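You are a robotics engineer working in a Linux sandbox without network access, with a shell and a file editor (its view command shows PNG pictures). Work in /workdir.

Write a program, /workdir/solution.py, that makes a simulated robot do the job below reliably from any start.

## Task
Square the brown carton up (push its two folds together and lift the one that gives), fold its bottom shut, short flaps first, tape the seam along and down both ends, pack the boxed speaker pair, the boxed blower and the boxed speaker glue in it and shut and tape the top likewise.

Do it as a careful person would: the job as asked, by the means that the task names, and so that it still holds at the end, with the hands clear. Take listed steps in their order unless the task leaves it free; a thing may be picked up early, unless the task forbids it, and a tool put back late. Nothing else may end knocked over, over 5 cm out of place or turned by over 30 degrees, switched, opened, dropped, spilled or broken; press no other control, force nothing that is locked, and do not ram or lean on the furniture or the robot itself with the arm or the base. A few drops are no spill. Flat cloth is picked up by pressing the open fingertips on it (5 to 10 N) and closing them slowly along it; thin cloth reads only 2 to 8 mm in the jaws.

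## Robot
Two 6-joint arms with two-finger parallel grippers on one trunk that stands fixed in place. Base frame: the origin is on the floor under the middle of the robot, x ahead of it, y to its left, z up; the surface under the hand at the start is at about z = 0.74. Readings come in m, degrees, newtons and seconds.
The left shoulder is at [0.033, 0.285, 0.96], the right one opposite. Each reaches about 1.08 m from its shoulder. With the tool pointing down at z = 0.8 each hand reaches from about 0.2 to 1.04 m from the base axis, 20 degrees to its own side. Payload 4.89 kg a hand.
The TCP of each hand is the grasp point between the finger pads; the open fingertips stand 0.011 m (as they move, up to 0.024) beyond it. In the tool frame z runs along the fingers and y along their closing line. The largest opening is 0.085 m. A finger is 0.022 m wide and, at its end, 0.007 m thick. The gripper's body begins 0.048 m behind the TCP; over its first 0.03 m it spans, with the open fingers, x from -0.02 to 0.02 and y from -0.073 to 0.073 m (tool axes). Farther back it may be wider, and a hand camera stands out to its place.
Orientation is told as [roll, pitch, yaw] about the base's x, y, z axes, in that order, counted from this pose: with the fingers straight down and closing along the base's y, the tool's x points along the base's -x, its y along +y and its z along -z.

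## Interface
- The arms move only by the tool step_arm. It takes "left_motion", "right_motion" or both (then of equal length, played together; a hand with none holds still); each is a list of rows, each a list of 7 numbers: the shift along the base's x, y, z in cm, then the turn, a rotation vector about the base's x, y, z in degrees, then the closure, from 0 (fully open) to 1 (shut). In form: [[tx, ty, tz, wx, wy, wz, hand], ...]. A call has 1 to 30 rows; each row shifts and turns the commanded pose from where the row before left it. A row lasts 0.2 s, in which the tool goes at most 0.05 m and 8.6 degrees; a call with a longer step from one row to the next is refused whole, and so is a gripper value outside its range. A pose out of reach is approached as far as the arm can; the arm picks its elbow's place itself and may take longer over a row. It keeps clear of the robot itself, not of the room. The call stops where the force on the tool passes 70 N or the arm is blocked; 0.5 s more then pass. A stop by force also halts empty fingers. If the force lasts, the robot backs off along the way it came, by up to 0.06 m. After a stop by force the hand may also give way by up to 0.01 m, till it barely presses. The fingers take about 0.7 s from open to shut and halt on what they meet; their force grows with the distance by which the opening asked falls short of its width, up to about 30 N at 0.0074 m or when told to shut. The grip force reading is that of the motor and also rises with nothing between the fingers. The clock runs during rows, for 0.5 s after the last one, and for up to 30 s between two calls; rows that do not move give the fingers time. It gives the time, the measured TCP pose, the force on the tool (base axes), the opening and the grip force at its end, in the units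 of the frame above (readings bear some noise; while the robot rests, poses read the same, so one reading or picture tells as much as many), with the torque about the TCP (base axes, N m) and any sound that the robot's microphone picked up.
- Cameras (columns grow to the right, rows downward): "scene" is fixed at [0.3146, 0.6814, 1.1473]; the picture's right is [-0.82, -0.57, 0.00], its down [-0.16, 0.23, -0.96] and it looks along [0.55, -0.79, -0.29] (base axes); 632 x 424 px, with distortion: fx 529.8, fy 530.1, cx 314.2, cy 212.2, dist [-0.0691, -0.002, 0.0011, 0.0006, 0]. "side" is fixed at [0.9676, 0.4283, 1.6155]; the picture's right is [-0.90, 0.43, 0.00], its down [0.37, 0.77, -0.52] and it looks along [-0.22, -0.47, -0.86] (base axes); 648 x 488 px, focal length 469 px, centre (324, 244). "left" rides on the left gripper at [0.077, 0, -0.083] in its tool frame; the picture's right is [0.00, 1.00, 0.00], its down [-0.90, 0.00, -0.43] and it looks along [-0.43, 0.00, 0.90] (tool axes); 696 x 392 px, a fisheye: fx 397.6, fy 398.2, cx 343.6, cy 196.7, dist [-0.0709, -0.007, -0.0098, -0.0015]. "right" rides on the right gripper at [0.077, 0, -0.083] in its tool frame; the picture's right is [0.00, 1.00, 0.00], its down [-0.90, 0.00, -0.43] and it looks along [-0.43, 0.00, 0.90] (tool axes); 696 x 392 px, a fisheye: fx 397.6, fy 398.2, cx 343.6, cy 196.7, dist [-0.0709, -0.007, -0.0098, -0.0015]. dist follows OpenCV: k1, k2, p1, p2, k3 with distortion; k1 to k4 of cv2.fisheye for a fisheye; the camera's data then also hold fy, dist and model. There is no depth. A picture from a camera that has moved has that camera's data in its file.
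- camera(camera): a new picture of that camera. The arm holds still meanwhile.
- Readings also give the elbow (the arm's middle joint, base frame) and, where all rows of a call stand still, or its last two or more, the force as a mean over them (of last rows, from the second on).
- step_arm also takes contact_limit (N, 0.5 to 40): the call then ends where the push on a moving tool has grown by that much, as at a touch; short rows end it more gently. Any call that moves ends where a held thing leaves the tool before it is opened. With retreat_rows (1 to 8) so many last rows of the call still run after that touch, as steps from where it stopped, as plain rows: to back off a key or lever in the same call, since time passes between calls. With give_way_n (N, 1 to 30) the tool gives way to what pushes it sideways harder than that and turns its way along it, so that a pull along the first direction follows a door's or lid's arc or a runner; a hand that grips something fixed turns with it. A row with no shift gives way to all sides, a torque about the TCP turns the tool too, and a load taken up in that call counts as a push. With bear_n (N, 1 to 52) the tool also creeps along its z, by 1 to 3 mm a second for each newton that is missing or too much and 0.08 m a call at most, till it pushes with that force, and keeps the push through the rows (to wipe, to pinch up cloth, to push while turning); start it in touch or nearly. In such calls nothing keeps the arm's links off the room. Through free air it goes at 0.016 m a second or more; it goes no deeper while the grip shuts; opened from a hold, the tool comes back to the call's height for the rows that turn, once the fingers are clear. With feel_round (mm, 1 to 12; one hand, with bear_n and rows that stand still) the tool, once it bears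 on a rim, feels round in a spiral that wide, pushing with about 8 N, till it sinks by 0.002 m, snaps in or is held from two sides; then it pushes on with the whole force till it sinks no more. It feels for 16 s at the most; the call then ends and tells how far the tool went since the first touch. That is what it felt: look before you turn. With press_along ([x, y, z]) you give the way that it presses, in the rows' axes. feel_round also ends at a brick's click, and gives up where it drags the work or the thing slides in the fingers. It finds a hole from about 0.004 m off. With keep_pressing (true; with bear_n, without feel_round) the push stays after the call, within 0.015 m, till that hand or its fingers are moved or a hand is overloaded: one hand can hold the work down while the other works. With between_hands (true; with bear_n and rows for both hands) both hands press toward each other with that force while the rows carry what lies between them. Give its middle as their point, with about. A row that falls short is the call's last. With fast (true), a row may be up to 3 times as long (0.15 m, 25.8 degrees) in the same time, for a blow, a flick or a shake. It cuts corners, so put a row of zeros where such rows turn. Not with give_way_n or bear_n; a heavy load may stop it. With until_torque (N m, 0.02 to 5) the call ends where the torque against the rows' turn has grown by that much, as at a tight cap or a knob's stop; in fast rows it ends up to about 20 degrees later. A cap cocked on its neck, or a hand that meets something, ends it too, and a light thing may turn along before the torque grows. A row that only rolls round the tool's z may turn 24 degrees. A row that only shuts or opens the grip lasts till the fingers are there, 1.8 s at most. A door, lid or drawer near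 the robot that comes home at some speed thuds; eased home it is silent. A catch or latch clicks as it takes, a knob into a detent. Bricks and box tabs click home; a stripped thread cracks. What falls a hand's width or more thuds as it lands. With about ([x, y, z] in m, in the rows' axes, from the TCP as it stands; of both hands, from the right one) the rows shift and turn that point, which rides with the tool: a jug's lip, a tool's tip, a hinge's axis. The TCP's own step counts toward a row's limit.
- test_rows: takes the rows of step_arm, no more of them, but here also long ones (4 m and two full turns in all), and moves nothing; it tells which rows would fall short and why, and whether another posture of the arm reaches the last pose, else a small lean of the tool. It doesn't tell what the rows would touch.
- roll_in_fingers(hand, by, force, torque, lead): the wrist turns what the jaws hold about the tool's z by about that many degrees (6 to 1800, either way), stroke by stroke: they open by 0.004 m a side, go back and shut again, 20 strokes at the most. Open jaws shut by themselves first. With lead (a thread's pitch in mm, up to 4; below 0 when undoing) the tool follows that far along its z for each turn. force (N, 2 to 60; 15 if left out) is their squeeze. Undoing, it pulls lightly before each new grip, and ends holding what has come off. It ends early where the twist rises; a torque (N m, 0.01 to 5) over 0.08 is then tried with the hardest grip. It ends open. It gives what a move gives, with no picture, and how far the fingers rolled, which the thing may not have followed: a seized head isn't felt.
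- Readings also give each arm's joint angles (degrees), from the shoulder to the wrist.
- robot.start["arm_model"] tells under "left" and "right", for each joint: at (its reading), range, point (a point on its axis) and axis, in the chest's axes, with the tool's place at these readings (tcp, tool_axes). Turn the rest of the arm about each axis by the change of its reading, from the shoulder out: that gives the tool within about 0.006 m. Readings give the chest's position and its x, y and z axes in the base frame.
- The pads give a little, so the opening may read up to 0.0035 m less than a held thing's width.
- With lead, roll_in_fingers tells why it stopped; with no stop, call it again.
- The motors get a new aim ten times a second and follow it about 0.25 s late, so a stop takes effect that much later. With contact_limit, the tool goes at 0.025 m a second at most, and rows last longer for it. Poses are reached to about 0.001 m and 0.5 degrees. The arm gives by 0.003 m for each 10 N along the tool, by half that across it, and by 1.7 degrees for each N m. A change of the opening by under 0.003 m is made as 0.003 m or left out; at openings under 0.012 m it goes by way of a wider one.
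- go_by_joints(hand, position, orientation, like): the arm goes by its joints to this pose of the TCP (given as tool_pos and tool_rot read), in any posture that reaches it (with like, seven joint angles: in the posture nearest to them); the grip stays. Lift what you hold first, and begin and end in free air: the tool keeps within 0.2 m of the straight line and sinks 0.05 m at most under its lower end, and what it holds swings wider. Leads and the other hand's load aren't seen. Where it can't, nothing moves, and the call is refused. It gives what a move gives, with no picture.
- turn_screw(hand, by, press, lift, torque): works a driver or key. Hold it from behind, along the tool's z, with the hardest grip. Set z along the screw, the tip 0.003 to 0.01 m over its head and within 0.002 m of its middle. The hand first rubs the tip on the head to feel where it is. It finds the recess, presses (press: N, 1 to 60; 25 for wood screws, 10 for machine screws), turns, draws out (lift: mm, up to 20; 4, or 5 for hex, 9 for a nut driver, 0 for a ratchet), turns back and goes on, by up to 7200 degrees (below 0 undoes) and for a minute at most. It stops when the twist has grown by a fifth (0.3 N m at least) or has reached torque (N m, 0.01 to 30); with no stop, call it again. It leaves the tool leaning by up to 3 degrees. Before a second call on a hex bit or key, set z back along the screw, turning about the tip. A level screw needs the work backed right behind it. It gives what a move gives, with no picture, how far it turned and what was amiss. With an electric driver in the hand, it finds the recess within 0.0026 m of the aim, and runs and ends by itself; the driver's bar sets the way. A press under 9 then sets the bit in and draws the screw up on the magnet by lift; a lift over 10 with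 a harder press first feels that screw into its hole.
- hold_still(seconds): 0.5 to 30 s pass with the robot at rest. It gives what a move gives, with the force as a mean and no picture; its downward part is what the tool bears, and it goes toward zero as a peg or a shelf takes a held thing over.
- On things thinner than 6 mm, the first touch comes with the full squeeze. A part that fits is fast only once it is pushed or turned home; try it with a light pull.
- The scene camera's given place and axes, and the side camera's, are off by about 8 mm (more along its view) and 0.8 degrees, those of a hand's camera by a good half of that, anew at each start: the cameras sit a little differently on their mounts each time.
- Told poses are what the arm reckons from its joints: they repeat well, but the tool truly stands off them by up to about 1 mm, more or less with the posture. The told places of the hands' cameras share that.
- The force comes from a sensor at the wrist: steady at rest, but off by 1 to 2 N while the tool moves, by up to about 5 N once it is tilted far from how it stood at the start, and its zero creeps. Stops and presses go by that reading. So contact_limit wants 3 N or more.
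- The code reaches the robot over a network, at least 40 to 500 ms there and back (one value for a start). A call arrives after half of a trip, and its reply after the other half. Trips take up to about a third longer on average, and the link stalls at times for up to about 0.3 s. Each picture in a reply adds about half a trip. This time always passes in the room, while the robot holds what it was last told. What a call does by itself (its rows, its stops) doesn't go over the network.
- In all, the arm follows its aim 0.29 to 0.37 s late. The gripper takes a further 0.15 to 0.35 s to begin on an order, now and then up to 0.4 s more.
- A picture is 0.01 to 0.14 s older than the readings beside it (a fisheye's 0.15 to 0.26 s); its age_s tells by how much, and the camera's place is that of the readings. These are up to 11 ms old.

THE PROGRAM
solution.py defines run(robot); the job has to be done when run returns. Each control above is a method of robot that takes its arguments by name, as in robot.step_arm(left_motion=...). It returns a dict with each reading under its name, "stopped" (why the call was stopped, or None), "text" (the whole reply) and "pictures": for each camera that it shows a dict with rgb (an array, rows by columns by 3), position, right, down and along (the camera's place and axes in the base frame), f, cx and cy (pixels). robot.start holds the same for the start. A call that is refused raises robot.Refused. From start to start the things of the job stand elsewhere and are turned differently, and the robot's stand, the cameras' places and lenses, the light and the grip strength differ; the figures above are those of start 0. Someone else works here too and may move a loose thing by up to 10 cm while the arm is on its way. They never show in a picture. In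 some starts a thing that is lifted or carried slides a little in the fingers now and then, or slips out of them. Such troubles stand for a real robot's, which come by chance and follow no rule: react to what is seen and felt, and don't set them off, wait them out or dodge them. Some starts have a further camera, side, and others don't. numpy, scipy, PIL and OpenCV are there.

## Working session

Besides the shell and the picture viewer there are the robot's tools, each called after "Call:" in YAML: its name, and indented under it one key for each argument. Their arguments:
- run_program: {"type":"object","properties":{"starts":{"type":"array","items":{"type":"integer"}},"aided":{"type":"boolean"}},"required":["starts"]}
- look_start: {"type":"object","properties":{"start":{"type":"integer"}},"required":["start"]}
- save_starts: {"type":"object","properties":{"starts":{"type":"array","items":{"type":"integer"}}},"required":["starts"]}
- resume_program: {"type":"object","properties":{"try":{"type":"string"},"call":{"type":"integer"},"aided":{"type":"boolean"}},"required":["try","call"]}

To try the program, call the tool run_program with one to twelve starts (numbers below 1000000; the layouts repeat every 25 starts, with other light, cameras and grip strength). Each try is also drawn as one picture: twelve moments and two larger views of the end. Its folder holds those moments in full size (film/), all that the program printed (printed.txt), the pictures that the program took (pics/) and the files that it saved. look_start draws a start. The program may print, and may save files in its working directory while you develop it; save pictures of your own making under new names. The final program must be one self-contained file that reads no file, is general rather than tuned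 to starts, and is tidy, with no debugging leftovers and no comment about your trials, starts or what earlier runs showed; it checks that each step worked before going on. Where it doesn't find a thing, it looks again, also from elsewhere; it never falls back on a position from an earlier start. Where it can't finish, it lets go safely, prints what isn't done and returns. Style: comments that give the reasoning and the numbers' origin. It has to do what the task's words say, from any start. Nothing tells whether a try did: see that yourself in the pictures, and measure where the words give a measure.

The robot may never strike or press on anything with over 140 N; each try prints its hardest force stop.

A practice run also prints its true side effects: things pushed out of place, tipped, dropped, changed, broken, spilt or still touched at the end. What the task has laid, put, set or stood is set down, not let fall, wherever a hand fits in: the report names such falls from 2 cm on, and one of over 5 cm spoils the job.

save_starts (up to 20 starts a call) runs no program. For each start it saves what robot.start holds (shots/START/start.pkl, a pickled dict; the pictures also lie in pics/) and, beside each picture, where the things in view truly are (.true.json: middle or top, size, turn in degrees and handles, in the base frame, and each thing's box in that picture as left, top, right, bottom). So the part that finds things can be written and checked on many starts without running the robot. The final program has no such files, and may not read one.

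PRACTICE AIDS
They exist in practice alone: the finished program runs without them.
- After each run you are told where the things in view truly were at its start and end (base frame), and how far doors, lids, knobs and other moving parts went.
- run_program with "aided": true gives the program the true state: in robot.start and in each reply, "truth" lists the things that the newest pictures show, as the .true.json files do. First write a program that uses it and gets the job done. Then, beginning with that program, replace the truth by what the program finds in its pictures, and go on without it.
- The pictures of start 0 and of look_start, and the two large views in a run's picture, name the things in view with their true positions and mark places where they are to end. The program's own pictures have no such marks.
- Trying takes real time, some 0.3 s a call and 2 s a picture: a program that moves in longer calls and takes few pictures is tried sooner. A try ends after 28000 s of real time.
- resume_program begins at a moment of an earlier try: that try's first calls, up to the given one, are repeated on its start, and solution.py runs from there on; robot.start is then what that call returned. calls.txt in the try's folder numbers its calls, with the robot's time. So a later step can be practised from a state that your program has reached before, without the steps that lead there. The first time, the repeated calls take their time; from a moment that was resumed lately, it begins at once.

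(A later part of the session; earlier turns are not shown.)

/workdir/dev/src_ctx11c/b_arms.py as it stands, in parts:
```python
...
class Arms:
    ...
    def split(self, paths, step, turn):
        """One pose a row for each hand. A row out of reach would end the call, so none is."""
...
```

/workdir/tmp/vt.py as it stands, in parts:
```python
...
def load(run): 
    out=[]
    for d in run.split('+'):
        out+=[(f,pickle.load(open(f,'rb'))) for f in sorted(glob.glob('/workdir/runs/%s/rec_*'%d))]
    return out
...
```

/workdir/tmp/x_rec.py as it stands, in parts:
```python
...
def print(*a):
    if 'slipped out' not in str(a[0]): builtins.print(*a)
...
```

```bash
cd /workdir; cat > tmp/tp.py <<'EOF'
import sys, glob, os, re, cv2, numpy as np
# montage of the tape check pictures (last left/right pair after each taping)
def pairs(d):
    names=sorted(os.path.basename(p) for p in glob.glob(d+'/pics/*.png'))
    nums=[(int(n.split('_')[0]),n) for n in names]
    nums.sort()
    out=[]
    for i in range(1,len(nums)):
        if nums[i][0]-nums[i-1][0]>55 and nums[i][0]>200:
            out.append([n for _,n in nums[i:i+5]])
    return out
rows=[]
for d in sys.argv[2:]:
    for g in pairs(d):
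        print(d,g)
        sel=[g[0],g[1],g[3],g[4]] if len(g)>=5 else (g+g*4)[:4]
        ims=[]
        for n in sel[2:]:
            im=cv2.imread(d+'/pics/'+n)
            cv2.putText(im,d.split('/')[-1]+' '+n,(5,20),0,0.6,(255,255,255),2)
            ims.append(im)
        rows.append(np.hstack(ims))
cv2.imwrite(sys.argv[1],np.vstack(rows))
EOF
python tmp/tp.py tmp/m1.png runs/083_start102 runs/083_start106; grep -n "def bare_parts" -A45 src/e_eyes.py
```

```text
runs/083_start102 ['323_left.png', '324_right.png', '327_right.png', '330_left.png', '331_right.png']
runs/083_start102 ['595_left.png', '596_right.png', '599_right.png', '602_left.png', '603_right.png']
runs/083_start106 ['298_left.png', '299_right.png', '302_right.png', '305_left.png', '306_right.png']
runs/083_start106 ['567_left.png', '568_right.png', '572_right.png', '575_left.png', '576_right.png']
169:    def bare_parts(self, carton):
170-        """Where the seam or an end of the shut carton shows no tape."""
171-        pictures = self.shoot(left=view(carton.at(-0.27, 0.1, 0.24), carton.at(-0.02, 0, 0)),
172-                              right=view(carton.at(0.25, -0.22, 0.12), carton.at(END, 0, -0.02)))
173-        self.arms.move(right=aloft(*carton.at(0, -0.28, 0.2)))
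174-
175-        def taped(picture, xs, zs):
176-            """Shade strengthens the card's tint too, so the middle is compared with the card beside it."""
177-            spots = np.array([[carton.at(x, y, z) for x in xs for z in zs] for y in (-0.008, 0.008, -0.05, 0.05)])
178-            tint = picture.sample(picture.raw_tint, picture.pixels(spots)).sum(-1)
179-            return np.mean(tint[:2] > np.nanmedian(tint[2:]) + 0.15) > 0.95
180-
181-        down = np.linspace(-0.01, -0.04, 14)
182-        parts = {'the seam': taped(pictures[0], np.linspace(-0.104, 0.104, 41), [0.002]),
183-                 'the near end': taped(pictures[0], [-END - 0.002], down),
184-                 'the far end': taped(pictures[1], [END + 0.002], down)}
185-        return [name for name in parts if not parts[name]]
186-
187-
```

View /workdir/tmp/m1.png

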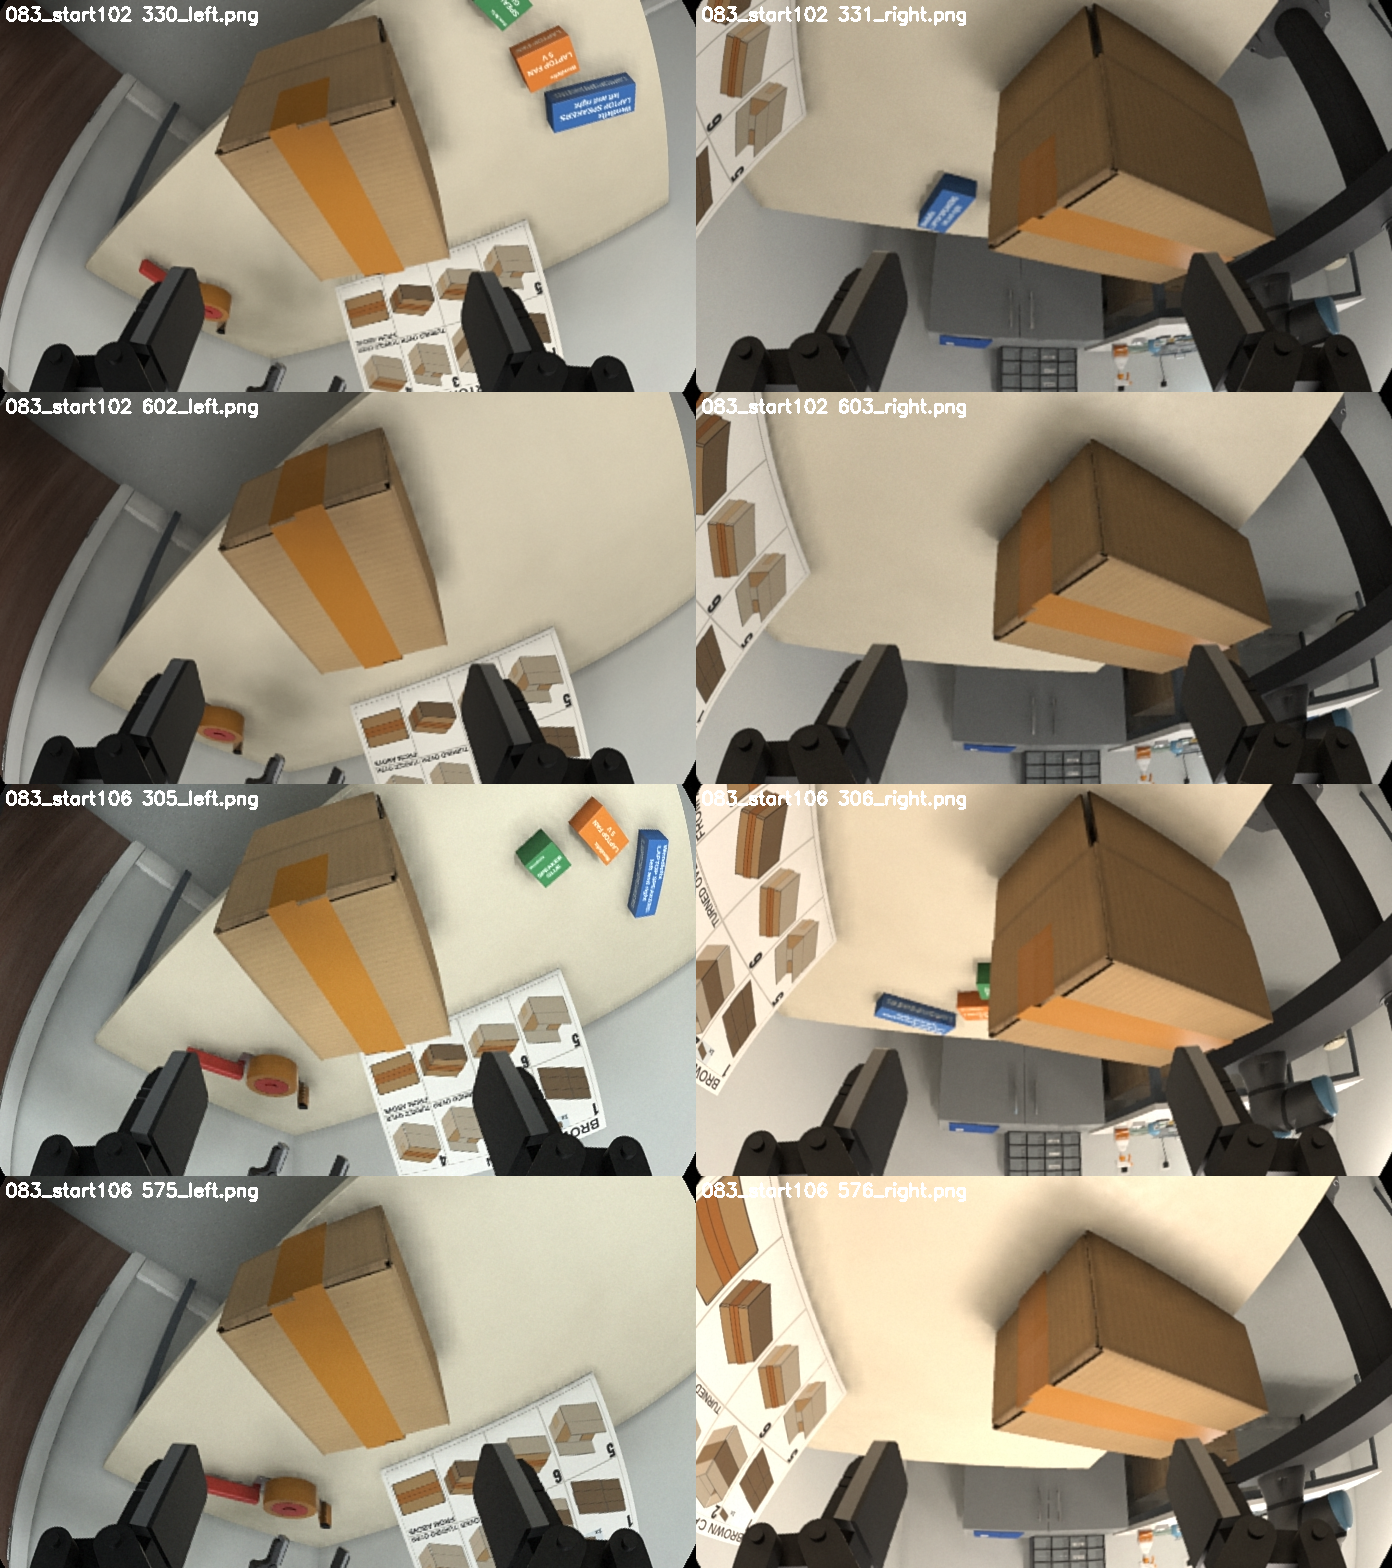

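```bash
cd /workdir; cat > tmp/tp2.py <<'EOF'
import sys, glob, os, re, cv2, numpy as np, json
# montage of the tape check pictures, found by camera pose (the left one looks from the near side, the right from the far)
def checks(d):
    nums=sorted((int(os.path.basename(p).split('_')[0]),os.path.basename(p)) for p in glob.glob(d+'/pics/*.png'))
    out=[]
    for (a,na),(b,nb) in zip(nums,nums[1:]):
        if 'left' in na and 'right' in nb and b==a+1:
            ja=json.load(open(d+'/pics/'+na[:-4]+'.json')); jb=json.load(open(d+'/pics/'+nb[:-4]+'.json'))
            if jb['along'][0]<-0.1 and jb['along'][2]>-0.6 and jb['position'][0]>0.75 and a>200 and ja['position'][0]<0.6: out.append((na,nb))
    return out
rows=[]
for d in sys.argv[2:]:
    c=checks(d); print(d,c)
    ims=[]
    for g in c:
        for n,x0 in zip(g,(170,250)):
            im=cv2.imread(d+'/pics/'+n)[0:320,x0:x0+340].copy()
            cv2.putText(im,d.split('start')[-1]+' '+n[:-4],(5,312),0,0.55,(0,0,255),2)
            ims.append(im)
    for i in range(0,len(ims),4):
        r=ims[i:i+4]; r+= [np.zeros_like(ims[0])]*(4-len(r))
        rows.append(np.hstack(r))
cv2.imwrite(sys.argv[1],np.vstack(rows))
EOF
python tmp/tp2.py tmp/m1.png runs/083_start{100,101,103,104}; python tmp/tp2.py tmp/m2.png runs/083_start{105,107,108,109}
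```

```text
runs/083_start100 [('328_left.png', '329_right.png'), ('602_left.png', '603_right.png')]
runs/083_start101 [('353_left.png', '354_right.png'), ('617_left.png', '618_right.png')]
runs/083_start103 [('331_left.png', '332_right.png'), ('602_left.png', '603_right.png')]
runs/083_start104 [('330_left.png', '331_right.png'), ('603_left.png', '604_right.png')]
runs/083_start105 [('326_left.png', '327_right.png'), ('600_left.png', '601_right.png')]
runs/083_start107 [('350_left.png', '351_right.png'), ('646_left.png', '647_right.png')]
runs/083_start108 [('334_left.png', '335_right.png'), ('607_left.png', '608_right.png')]
runs/083_start109 [('322_left.png', '323_right.png'), ('621_left.png', '622_right.png')]
```

View /workdir/tmp/m1.png

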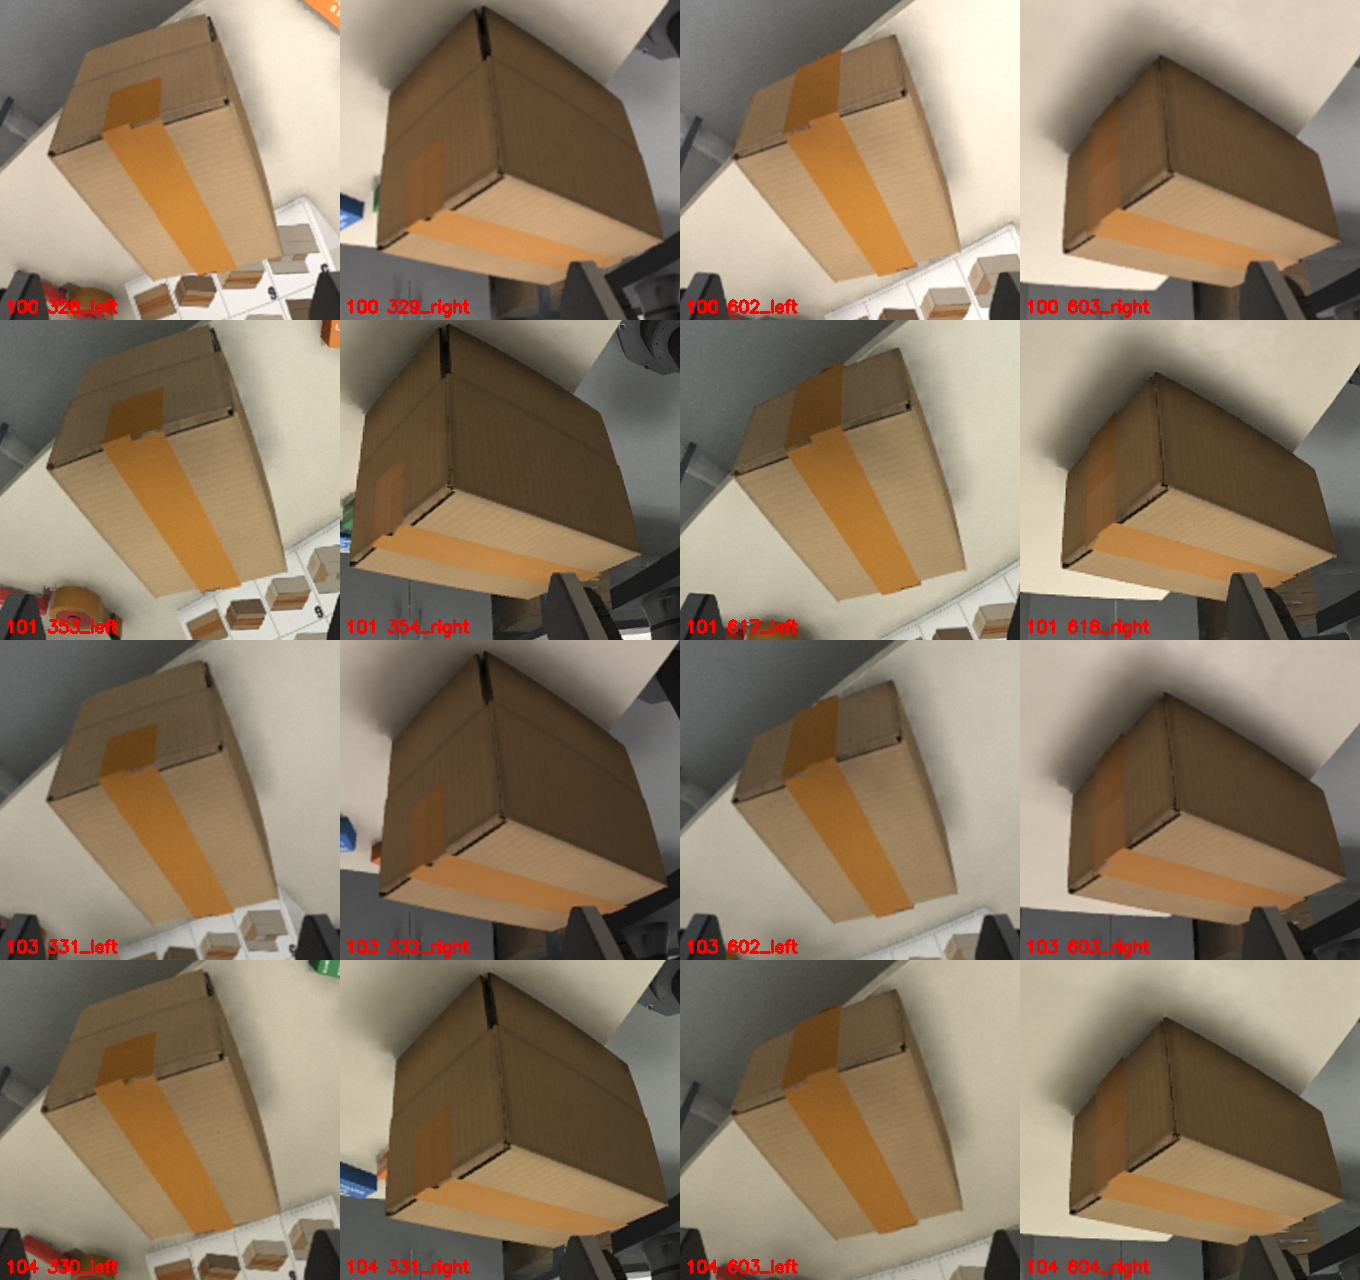

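View /workdir/tmp/m2.png

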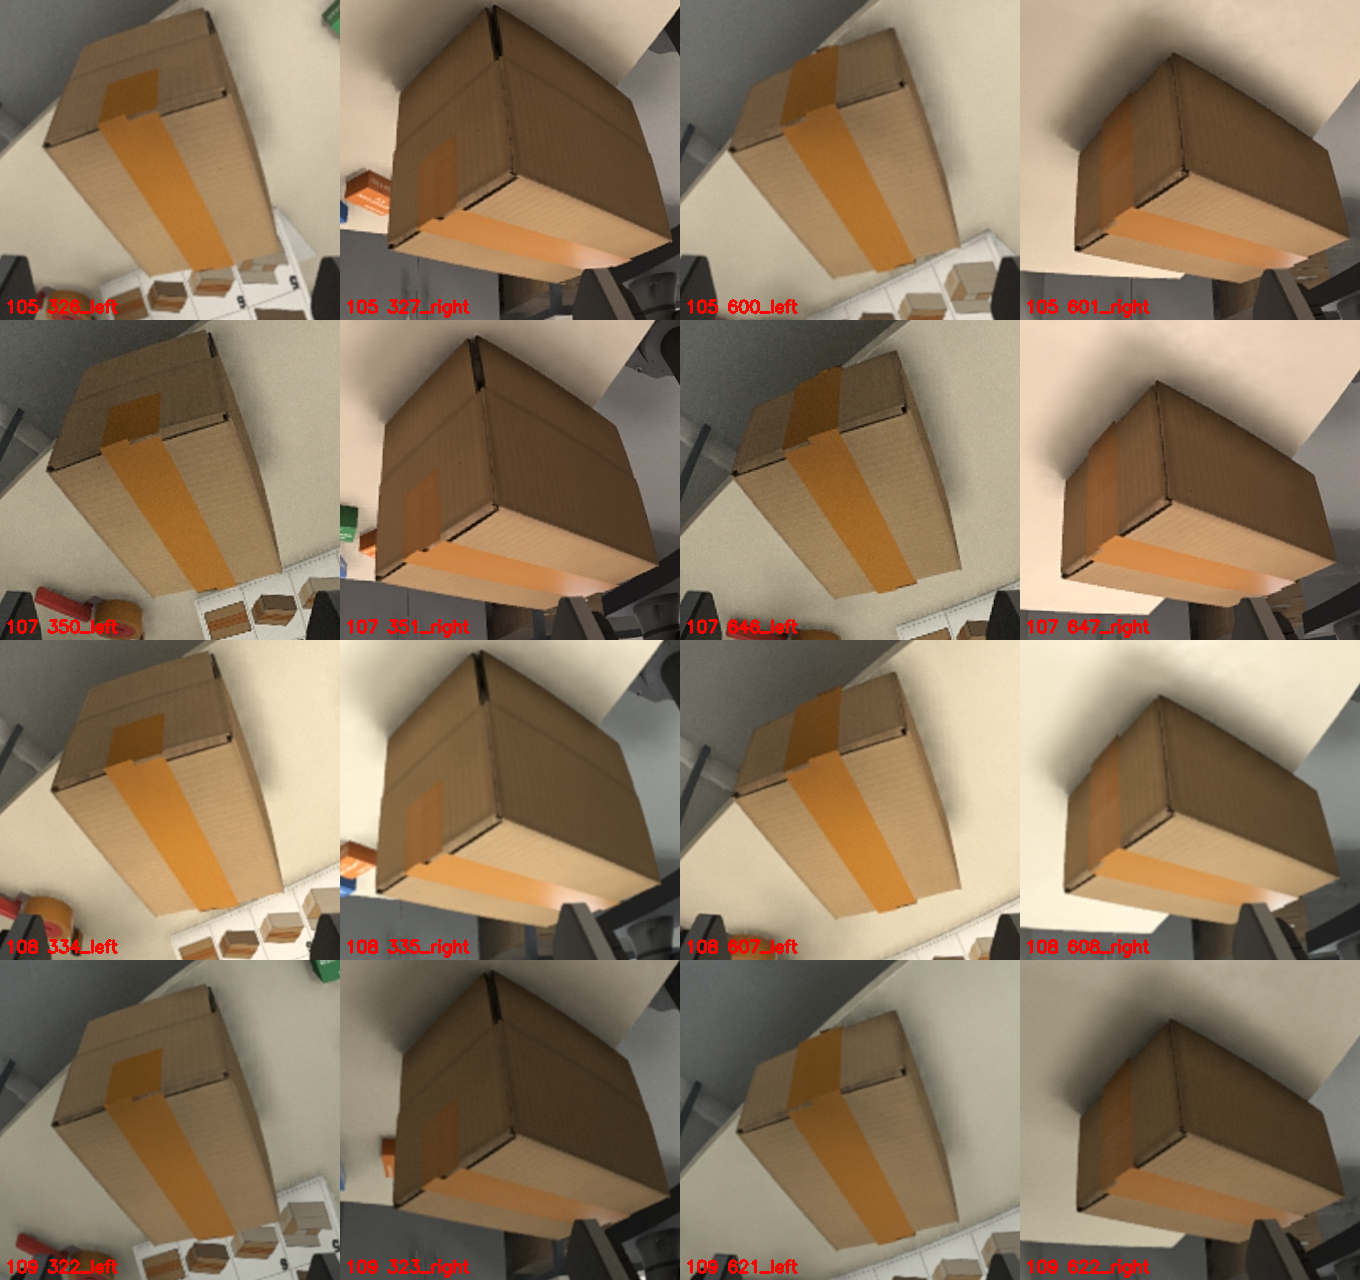

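Call:
run_program:
  starts: [110,111,112,113,114,115,116,117,118,119,120,121]

```text
start 110: the program ran to its end; ended at 1022 s after 573 calls; force stops 0; side effects: none; picture: runs/084_start110/film.png
truly, at the start (base frame, m): brown carton middle [0.84, -0.265, 0.742], turned -90.0 degrees; boxed speaker pair middle [1.034, 0.076, 0.755], turned 88.0 degrees; brown carton inside top [0.796, -0.266, 0.818], turned -90.0 degrees; boxed blower middle [0.878, -0.032, 0.755], turned -148.0 degrees; boxed speaker glue middle [0.762, -0.08, 0.758], turned -115.0 degrees; brown carton back bottom flap middle [0.753, -0.416, 0.751], turned to 0.0 degrees (shut 90.0, open 0.0); brown carton right bottom flap middle [0.757, -0.451, 0.744], turned to -0.0 degrees (shut 90.0, open 0.0); brown carton front bottom flap middle [0.752, -0.266, 0.742], turned to 0.0 degrees (shut 90.0, open 0.0); brown carton left bottom flap middle [0.755, -0.231, 0.748], turned to 0.0 degrees (shut 90.0, open 0.0); brown carton back wall middle [0.842, -0.415, 0.751], turned to 178.0 degrees (shut 90.0, open 0.0); brown carton left wall middle [0.84, -0.23, 0.748], turned to 2.0 degrees (shut 90.0, open 0.0); brown carton back top flap middle [0.93, -0.414, 0.751], turned to 0.0 degrees (shut 90.0, open 0.0); brown carton front top flap middle [0.929, -0.265, 0.742], turned to 0.0 degrees (shut 90.0, open 0.0); brown carton left top flap middle [0.925, -0.23, 0.748], turned to 0.0 degrees (shut 90.0, open 0.0); red tape gun middle [0.863, -0.679, 0.769], turned 12.0 degrees
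truly, at the end (base frame, m): brown carton middle [0.706, -0.138, 0.792], turned 156.0 degrees; boxed speaker pair middle [0.749, -0.073, 0.762], turned 156.0 degrees; brown carton inside top [0.737, -0.067, 0.748], turned 156.0 degrees; boxed blower middle [0.738, -0.069, 0.792], turned 157.0 degrees; boxed speaker glue middle [0.8, -0.096, 0.795], turned -114.0 degrees; brown carton right top flap middle [0.667, -0.035, 0.837], turned to 93.6 degrees (shut 90.0, open 0.0); brown carton right wall middle [0.631, -0.021, 0.792], turned to 87.5 degrees (shut 90.0, open 0.0); brown carton back top flap middle [0.746, -0.029, 0.843], turned to 90.3 degrees (shut 90.0, open 0.0); brown carton front top flap middle [0.721, -0.103, 0.843], turned to 90.1 degrees (shut 90.0, open 0.0); brown carton back wall middle [0.761, 0.006, 0.792], turned to 92.5 degrees (shut 90.0, open 0.0); brown carton left top flap middle [0.801, -0.097, 0.839], turned to 90.0 degrees (shut 90.0, open 0.0); brown carton back bottom flap middle [0.746, -0.029, 0.742], turned to 90.0 degrees (shut 90.0, open 0.0); brown carton front bottom flap middle [0.721, -0.103, 0.742], turned to 90.0 degrees (shut 90.0, open 0.0); brown carton left wall middle [0.836, -0.111, 0.792], turned to 87.5 degrees (shut 90.0, open 0.0); brown carton left bottom flap middle [0.801, -0.097, 0.745], turned to 89.7 degrees (shut 90.0, open 0.0)
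truly, parts that move: brown carton back bottom flap turns from 90 (shut) to 0 (open) degrees: 0 at the start, -0.8 to 90.4 on the way, 90 at the end; brown carton right bottom flap turns from 90 (shut) to 0 (open) degrees: -0 at the start, -0 to 99.4 on the way, 89.7 at the end; brown carton front bottom flap turns from 90 (shut) to 0 (open) degrees: 0 at the start, -1.5 to 90.3 on the way, 90 at the end; brown carton left bottom flap turns from 90 (shut) to 0 (open) degrees: 0 at the start, 0 to 166.3 on the way, 89.7 at the end; brown carton back wall turns from 90 (shut) to 0 (open) degrees: 178 at the start, 45 to 178 on the way, 92.5 at the end; brown carton left wall turns from 90 (shut) to 0 (open) degrees: 2 at the start, 2 to 135 on the way, 87.5 at the end; brown carton back top flap turns from 90 (shut) to 0 (open) degrees: 0 at the start, 0 to 90.4 on the way, 90.3 at the end; brown carton front top flap turns from 90 (shut) to 0 (open) degrees: 0 at the start, 0 to 90.3 on the way, 90.1 at the end

start 111: the program ran to its end; ended at 1540 s after 806 calls; force stops 0; side effects: none; picture: runs/084_start111/film.png
truly, at the start (base frame, m): brown carton middle [0.868, -0.165, 0.742], turned -99.0 degrees; boxed speaker pair middle [0.875, 0.128, 0.755], turned -100.0 degrees; brown carton inside top [0.824, -0.158, 0.818], turned -99.0 degrees; boxed blower middle [0.731, 0.139, 0.755], turned 72.0 degrees; boxed speaker glue middle [0.697, -0.009, 0.758], turned 5.0 degrees; brown carton back bottom flap middle [0.757, -0.299, 0.751], turned to 0.0 degrees (shut 90.0, open 0.0); brown carton right bottom flap middle [0.756, -0.335, 0.744], turned to -0.0 degrees (shut 90.0, open 0.0); brown carton front bottom flap middle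 [0.78, -0.151, 0.742], turned to 0.0 degrees (shut 90.0, open 0.0); brown carton back wall middle [0.845, -0.313, 0.751], turned to 178.0 degrees (shut 90.0, open 0.0); brown carton left bottom flap middle [0.79, -0.117, 0.748], turned to 0.0 degrees (shut 90.0, open 0.0); brown carton left wall middle [0.874, -0.13, 0.748], turned to 2.0 degrees (shut 90.0, open 0.0); brown carton back top flap middle [0.933, -0.327, 0.751], turned to 0.0 degrees (shut 90.0, open 0.0)
truly, at the end (base frame, m): brown carton middle [0.671, -0.138, 0.792], turned 155.0 degrees; boxed speaker pair middle [0.718, -0.075, 0.762], turned -25.0 degrees; brown carton inside top [0.703, -0.068, 0.748], turned 155.0 degrees; boxed blower middle [0.705, -0.069, 0.792], turned 155.0 degrees; boxed speaker glue middle [0.767, -0.097, 0.795], turned -24.0 degrees; brown carton right top flap middle [0.634, -0.034, 0.839], turned to 90.6 degrees (shut 90.0, open 0.0); brown carton back top flap middle [0.713, -0.03, 0.843], turned to 90.3 degrees (shut 90.0, open 0.0); brown carton right wall middle [0.598, -0.02, 0.792], turned to 87.5 degrees (shut 90.0, open 0.0); brown carton front top flap middle [0.687, -0.103, 0.843], turned to 90.1 degrees (shut 90.0, open 0.0); brown carton back wall middle [0.729, 0.005, 0.792], turned to 92.5 degrees (shut 90.0, open 0.0); brown carton left top flap middle [0.766, -0.098, 0.839], turned to 90.0 degrees (shut 90.0, open 0.0); brown carton back bottom flap middle [0.713, -0.03, 0.742], turned to 90.0 degrees (shut 90.0, open 0.0); brown carton front bottom flap middle [0.687, -0.103, 0.742], turned to 90.0 degrees (shut 90.0, open 0.0); brown carton left wall middle [0.802, -0.113, 0.792], turned to 87.5 degrees (shut 90.0, open 0.0); brown carton left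 bottom flap middle [0.766, -0.098, 0.745], turned to 89.7 degrees (shut 90.0, open 0.0)
truly, parts that move: brown carton back bottom flap turns from 90 (shut) to 0 (open) degrees: 0 at the start, -0.9 to 90.5 on the way, 90 at the end; brown carton right bottom flap turns from 90 (shut) to 0 (open) degrees: -0 at the start, -0 to 99.6 on the way, 89.7 at the end; brown carton front bottom flap turns from 90 (shut) to 0 (open) degrees: 0 at the start, -1.5 to 90.3 on the way, 90 at the end; brown carton back wall turns from 90 (shut) to 0 (open) degrees: 178 at the start, 45 to 178 on the way, 92.5 at the end; brown carton left bottom flap turns from 90 (shut) to 0 (open) degrees: 0 at the start, 0 to 164.5 on the way, 89.7 at the end; brown carton left wall turns from 90 (shut) to 0 (open) degrees: 2 at the start, 2 to 135 on the way, 87.5 at the end; brown carton back top flap turns from 90 (shut) to 0 (open) degrees: 0 at the start, -0.3 to 90.3 on the way, 90.3 at the end; brown carton right wall turns from 90 (shut) to 0 (open) degrees: 2 at the start, 2 to 135 on the way, 87.5 at the end
Trouble: what the right hand held has slipped out
Trouble: what the right hand held has slipped out
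No tape yet on the seam and the near end and the far end
Trouble: what the right hand held has slipped out
Trouble: what the right hand held has slipped out

start 112: the program ran to its end; ended at 1634 s after 838 calls; force stops 1, the hardest at 70 N; side effects: none; picture: runs/084_start112/film.png
truly, at the start (base frame, m): brown carton middle [0.808, -0.202, 0.742], turned -79.0 degrees; boxed speaker pair middle [0.749, -0.03, 0.755], turned 180.0 degrees; brown carton inside top [0.764, -0.21, 0.818], turned -79.0 degrees; boxed blower middle [0.903, 0.062, 0.755], turned -156.0 degrees; boxed speaker glue middle [0.869, -0.039, 0.758], turned -95.0 degrees; brown carton back bottom flap middle [0.748, -0.366, 0.751], turned to 0.0 degrees (shut 90.0, open 0.0); brown carton right bottom flap middle [0.759, -0.4, 0.744], turned to -0.0 degrees (shut 90.0, open 0.0); brown carton front bottom flap middle [0.721, -0.219, 0.742], turned to 0.0 degrees (shut 90.0, open 0.0); brown carton left bottom flap middle [0.718, -0.183, 0.748], turned to 0.0 degrees (shut 90.0, open 0.0); brown carton back wall middle [0.836, -0.349, 0.751], turned to 178.0 degrees (shut 90.0, open 0.0); brown carton right wall middle [0.842, -0.384, 0.744], turned to 2.0 degrees (shut 90.0, open 0.0); brown carton left wall middle [0.801, -0.168, 0.748], turned to 2.0 degrees (shut 90.0, open 0.0); brown carton back top flap middle [0.923, -0.333, 0.751], turned to 0.0 degrees (shut 90.0, open 0.0); brown carton right top flap middle [0.926, -0.368, 0.744], turned to -0.0 degrees (shut 90.0, open 0.0); brown carton front top flap middle [0.895, -0.186, 0.742], turned to 0.0 degrees (shut 90.0, open 0.0); brown carton left top flap middle [0.885, -0.152, 0.748], turned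 to 0.0 degrees (shut 90.0, open 0.0)
truly, at the end (base frame, m): brown carton middle [0.688, -0.132, 0.792], turned 156.0 degrees; boxed speaker pair middle [0.732, -0.068, 0.762], turned 156.0 degrees; brown carton inside top [0.719, -0.062, 0.748], turned 156.0 degrees; boxed blower middle [0.719, -0.065, 0.792], turned 156.0 degrees; boxed speaker glue middle [0.782, -0.092, 0.795], turned -114.0 degrees; brown carton right top flap middle [0.649, -0.029, 0.838], turned to 92.2 degrees (shut 90.0, open 0.0); brown carton right wall middle [0.614, -0.015, 0.792], turned to 87.5 degrees (shut 90.0, open 0.0); brown carton back top flap middle [0.729, -0.024, 0.843], turned to 90.3 degrees (shut 90.0, open 0.0); brown carton front top flap middle [0.703, -0.097, 0.843], turned to 90.1 degrees (shut 90.0, open 0.0); brown carton back wall middle [0.744, 0.011, 0.792], turned to 92.5 degrees (shut 90.0, open 0.0); brown carton right bottom flap middle [0.649, -0.029, 0.745], turned to 89.7 degrees (shut 90.0, open 0.0); brown carton left top flap middle [0.783, -0.092, 0.839], turned to 90.0 degrees (shut 90.0, open 0.0); brown carton back bottom flap middle [0.729, -0.024, 0.742], turned to 90.0 degrees (shut 90.0, open 0.0); brown carton front bottom flap middle [0.703, -0.097, 0.742], turned to 90.0 degrees (shut 90.0, open 0.0); brown carton left wall middle [0.818, -0.106, 0.792], turned to 87.5 degrees (shut 90.0, open 0.0); brown carton left bottom flap middle [0.783, -0.092, 0.745], turned to 89.7 degrees (shut 90.0, open 0.0)
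truly, parts that move: brown carton back bottom flap turns from 90 (shut) to 0 (open) degrees: 0 at the start, -0.9 to 90.5 on the way, 90 at the end; brown carton right bottom flap turns from 90 (shut) to 0 (open) degrees: -0 at the start, -0 to 98.3 on the way, 89.7 at the end; brown carton front bottom flap turns from 90 (shut) to 0 (open) degrees: 0 at the start, -1.5 to 90.3 on the way, 90 at the end; brown carton left bottom flap turns from 90 (shut) to 0 (open) degrees: 0 at the start, -0.1 to 164.9 on the way, 89.7 at the end; brown carton back wall turns from 90 (shut) to 0 (open) degrees: 178 at the start, 45 to 178 on the way, 92.5 at the end; brown carton right wall turns from 90 (shut) to 0 (open) degrees: 2 at the start, 2 to 135 on the way, 87.5 at the end; brown carton left wall turns from 90 (shut) to 0 (open) degrees: 2 at the start, 2 to 135 on the way, 87.5 at the end; brown carton back top flap turns from 90 (shut) to 0 (open) degrees: 0 at the start, 0 to 90.4 on the way, 90.3 at the end
Trouble: what the right hand held has slipped out
No tape yet on the seam and the near end and the far end
Trouble: what the right hand held has slipped out
Trouble: stopped in row 6 (right hand): the force on the tool passed its limit at 70 N (the readings are from after the stop); the commanded pose is now the measured one
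No tape yet on the seam and the near end and the far end
Trouble: no tape was heard to come off the roll
No tape yet on the seam and the near end and the far end
Trouble: the tape has parted too soon
No tape yet on the seam and the near end and the far end

start 113: the program ran to its end; ended at 1010 s after 558 calls; force stops 0; side effects: none; picture: runs/084_start113/film.png
truly, at the start (base frame, m): brown carton middle [0.864, -0.118, 0.742], turned -123.0 degrees; boxed speaker pair middle [0.707, 0.127, 0.755], turned 3.0 degrees; brown carton inside top [0.827, -0.093, 0.818], turned -123.0 degrees; boxed blower middle [0.909, 0.116, 0.755], turned 96.0 degrees; boxed speaker glue middle [0.7, 0.013, 0.758], turned 72.0 degrees; brown carton back bottom flap middle [0.707, -0.194, 0.751], turned to 0.0 degrees (shut 90.0, open 0.0); brown carton right bottom flap middle [0.691, -0.225, 0.744], turned to -0.0 degrees (shut 90.0, open 0.0); brown carton right wall middle [0.762, -0.272, 0.744], turned to 2.0 degrees (shut 90.0, open 0.0); brown carton back wall middle [0.781, -0.243, 0.751], turned to 178.0 degrees (shut 90.0, open 0.0); brown carton front bottom flap middle [0.79, -0.069, 0.742], turned to 0.0 degrees (shut 90.0, open 0.0); brown carton left bottom flap middle [0.813, -0.041, 0.748], turned to 0.0 degrees (shut 90.0, open 0.0); brown carton right top flap middle [0.833, -0.319, 0.744], turned to -0.0 degrees (shut 90.0, open 0.0); brown carton back top flap middle [0.856, -0.292, 0.751], turned to 0.0 degrees (shut 90.0, open 0.0)
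truly, at the end (base frame, m): brown carton middle [0.664, -0.136, 0.792], turned 157.0 degrees; boxed speaker pair middle [0.708, -0.072, 0.762], turned -23.0 degrees; brown carton inside top [0.693, -0.066, 0.748], turned 157.0 degrees; boxed blower middle [0.695, -0.066, 0.792], turned 157.0 degrees; boxed speaker glue middle [0.76, -0.093, 0.795], turned 67.0 degrees; brown carton right top flap middle [0.623, -0.035, 0.839], turned to 90.3 degrees (shut 90.0, open 0.0); brown carton back top flap middle [0.702, -0.028, 0.843], turned to 90.3 degrees (shut 90.0, open 0.0); brown carton right wall middle [0.587, -0.021, 0.792], turned to 87.5 degrees (shut 90.0, open 0.0); brown carton front top flap middle [0.678, -0.101, 0.843], turned to 90.1 degrees (shut 90.0, open 0.0); brown carton back wall middle [0.717, 0.008, 0.792], turned to 92.5 degrees (shut 90.0, open 0.0); brown carton right bottom flap middle [0.623, -0.035, 0.745], turned to 89.7 degrees (shut 90.0, open 0.0); brown carton left top flap middle [0.758, -0.094, 0.839], turned to 90.0 degrees (shut 90.0, open 0.0); brown carton back bottom flap middle [0.702, -0.028, 0.742], turned to 90.0 degrees (shut 90.0, open 0.0); brown carton front bottom flap middle [0.678, -0.101, 0.742], turned to 90.0 degrees (shut 90.0, open 0.0); brown carton left wall middle [0.794, -0.107, 0.792], turned to 87.5 degrees (shut 90.0, open 0.0); brown carton left bottom flap middle [0.758, -0.094, 0.745], turned to 89.7 degrees (shut 90.0, open 0.0)
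truly, parts that move: brown carton back bottom flap turns from 90 (shut) to 0 (open) degrees: 0 at the start, -0.4 to 90.3 on the way, 90 at the end; brown carton right bottom flap turns from 90 (shut) to 0 (open) degrees: -0 at the start, -0 to 98.9 on the way, 89.7 at the end; brown carton right wall turns from 90 (shut) to 0 (open) degrees: 2 at the start, 2 to 135 on the way, 87.5 at the end; brown carton back wall turns from 90 (shut) to 0 (open) degrees: 178 at the start, 45 to 178 on the way, 92.5 at the end; brown carton front bottom flap turns from 90 (shut) to 0 (open) degrees: 0 at the start, -0.9 to 90.3 on the way, 90 at the end; brown carton left bottom flap turns from 90 (shut) to 0 (open) degrees: 0 at the start, 0 to 161.8 on the way, 89.7 at the end; brown carton right top flap turns from 90 (shut) to 0 (open) degrees: -0 at the start, -0 to 161.9 on the way, 90.3 at the end; brown carton back top flap turns from 90 (shut) to 0 (open) degrees: 0 at the start, 0 to 90.3 on the way, 90.3 at the end

start 114: the program ran to its end; ended at 984 s after 538 calls; force stops 0; side effects: none; picture: runs/084_start114/film.png
truly, at the start (base frame, m): brown carton middle [0.777, -0.089, 0.742], turned -97.0 degrees; boxed speaker pair middle [0.946, 0.258, 0.755], turned -33.0 degrees; brown carton inside top [0.732, -0.084, 0.818], turned -97.0 degrees; boxed blower middle [0.923, 0.076, 0.755], turned -134.0 degrees; boxed speaker glue middle [0.666, 0.205, 0.758], turned 80.0 degrees; brown carton back bottom flap middle [0.671, -0.228, 0.751], turned to 0.0 degrees (shut 90.0, open 0.0); brown carton right bottom flap middle [0.671, -0.263, 0.744], turned to -0.0 degrees (shut 90.0, open 0.0); brown carton front bottom flap middle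 [0.688, -0.079, 0.742], turned to 0.0 degrees (shut 90.0, open 0.0); brown carton back wall middle [0.76, -0.238, 0.751], turned to 178.0 degrees (shut 90.0, open 0.0); brown carton left bottom flap middle [0.696, -0.045, 0.748], turned to 0.0 degrees (shut 90.0, open 0.0); brown carton right wall middle [0.756, -0.273, 0.744], turned to 2.0 degrees (shut 90.0, open 0.0); brown carton left wall middle [0.781, -0.054, 0.748], turned to 2.0 degrees (shut 90.0, open 0.0); brown carton back top flap middle [0.848, -0.248, 0.751], turned to 0.0 degrees (shut 90.0, open 0.0); brown carton right top flap middle [0.84, -0.283, 0.744], turned to -0.0 degrees (shut 90.0, open 0.0); brown carton front top flap middle [0.865, -0.099, 0.742], turned to 0.0 degrees (shut 90.0, open 0.0); brown carton left top flap middle [0.865, -0.064, 0.748], turned to 0.0 degrees (shut 90.0, open 0.0)
truly, at the end (base frame, m): brown carton middle [0.665, -0.138, 0.792], turned 156.0 degrees; boxed speaker pair middle [0.708, -0.073, 0.762], turned -24.0 degrees; brown carton inside top [0.696, -0.067, 0.748], turned 156.0 degrees; boxed blower middle [0.699, -0.07, 0.792], turned 156.0 degrees; boxed speaker glue middle [0.76, -0.098, 0.795], turned 66.0 degrees; brown carton right top flap middle [0.626, -0.035, 0.839], turned to 90.0 degrees (shut 90.0, open 0.0); brown carton right wall middle [0.591, -0.021, 0.792], turned to 87.5 degrees (shut 90.0, open 0.0); brown carton back top flap middle [0.706, -0.029, 0.843], turned to 90.3 degrees (shut 90.0, open 0.0); brown carton front top flap middle [0.681, -0.103, 0.843], turned to 90.2 degrees (shut 90.0, open 0.0); brown carton back wall middle [0.721, 0.006, 0.792], turned to 92.5 degrees (shut 90.0, open 0.0); brown carton right bottom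 flap middle [0.626, -0.035, 0.745], turned to 89.7 degrees (shut 90.0, open 0.0); brown carton left top flap middle [0.76, -0.097, 0.839], turned to 90.0 degrees (shut 90.0, open 0.0); brown carton back bottom flap middle [0.706, -0.029, 0.742], turned to 90.0 degrees (shut 90.0, open 0.0); brown carton front bottom flap middle [0.681, -0.103, 0.742], turned to 90.0 degrees (shut 90.0, open 0.0); brown carton left wall middle [0.796, -0.111, 0.792], turned to 87.5 degrees (shut 90.0, open 0.0); brown carton left bottom flap middle [0.76, -0.097, 0.745], turned to 89.7 degrees (shut 90.0, open 0.0)
truly, parts that move: brown carton back bottom flap turns from 90 (shut) to 0 (open) degrees: 0 at the start, 0 to 90.4 on the way, 90 at the end; brown carton right bottom flap turns from 90 (shut) to 0 (open) degrees: -0 at the start, -0 to 99.8 on the way, 89.7 at the end; brown carton front bottom flap turns from 90 (shut) to 0 (open) degrees: 0 at the start, 0 to 90.3 on the way, 90 at the end; brown carton back wall turns from 90 (shut) to 0 (open) degrees: 178 at the start, 45 to 178 on the way, 92.5 at the end; brown carton left bottom flap turns from 90 (shut) to 0 (open) degrees: 0 at the start, 0 to 166.9 on the way, 89.7 at the end; brown carton right wall turns from 90 (shut) to 0 (open) degrees: 2 at the start, 2 to 135 on the way, 87.5 at the end; brown carton left wall turns from 90 (shut) to 0 (open) degrees: 2 at the start, 2 to 135 on the way, 87.5 at the end; brown carton back top flap turns from 90 (shut) to 0 (open) degrees: 0 at the start, 0 to 90.3 on the way, 90.3 at the end

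start 115: the program ran to its end; ended at 1189 s after 628 calls; force stops 0; side effects: none; picture: runs/084_start115/film.png
truly, at the start (base frame, m): brown carton middle [0.806, -0.23, 0.742], turned -70.0 degrees; boxed speaker pair middle [0.879, 0.196, 0.755], turned -34.0 degrees; brown carton inside top [0.764, -0.245, 0.818], turned -70.0 degrees; boxed blower middle [0.714, 0.029, 0.755], turned -89.0 degrees; boxed speaker glue middle [0.866, 0.059, 0.758], turned -107.0 degrees; brown carton back bottom flap middle [0.773, -0.401, 0.751], turned to 0.0 degrees (shut 90.0, open 0.0); brown carton right bottom flap middle [0.788, -0.433, 0.744], turned to -0.0 degrees (shut 90.0, open 0.0); brown carton front bottom flap middle [0.722, -0.26, 0.742], turned to 0.0 degrees (shut 90.0, open 0.0); brown carton left bottom flap middle [0.714, -0.225, 0.748], turned to 0.0 degrees (shut 90.0, open 0.0); brown carton back wall middle [0.856, -0.371, 0.751], turned to 178.0 degrees (shut 90.0, open 0.0); brown carton left wall middle [0.794, -0.197, 0.748], turned to 2.0 degrees (shut 90.0, open 0.0); red tape gun middle [0.869, -0.578, 0.769], turned 12.0 degrees; brown carton back top flap middle [0.94, -0.341, 0.751], turned to 0.0 degrees (shut 90.0, open 0.0)
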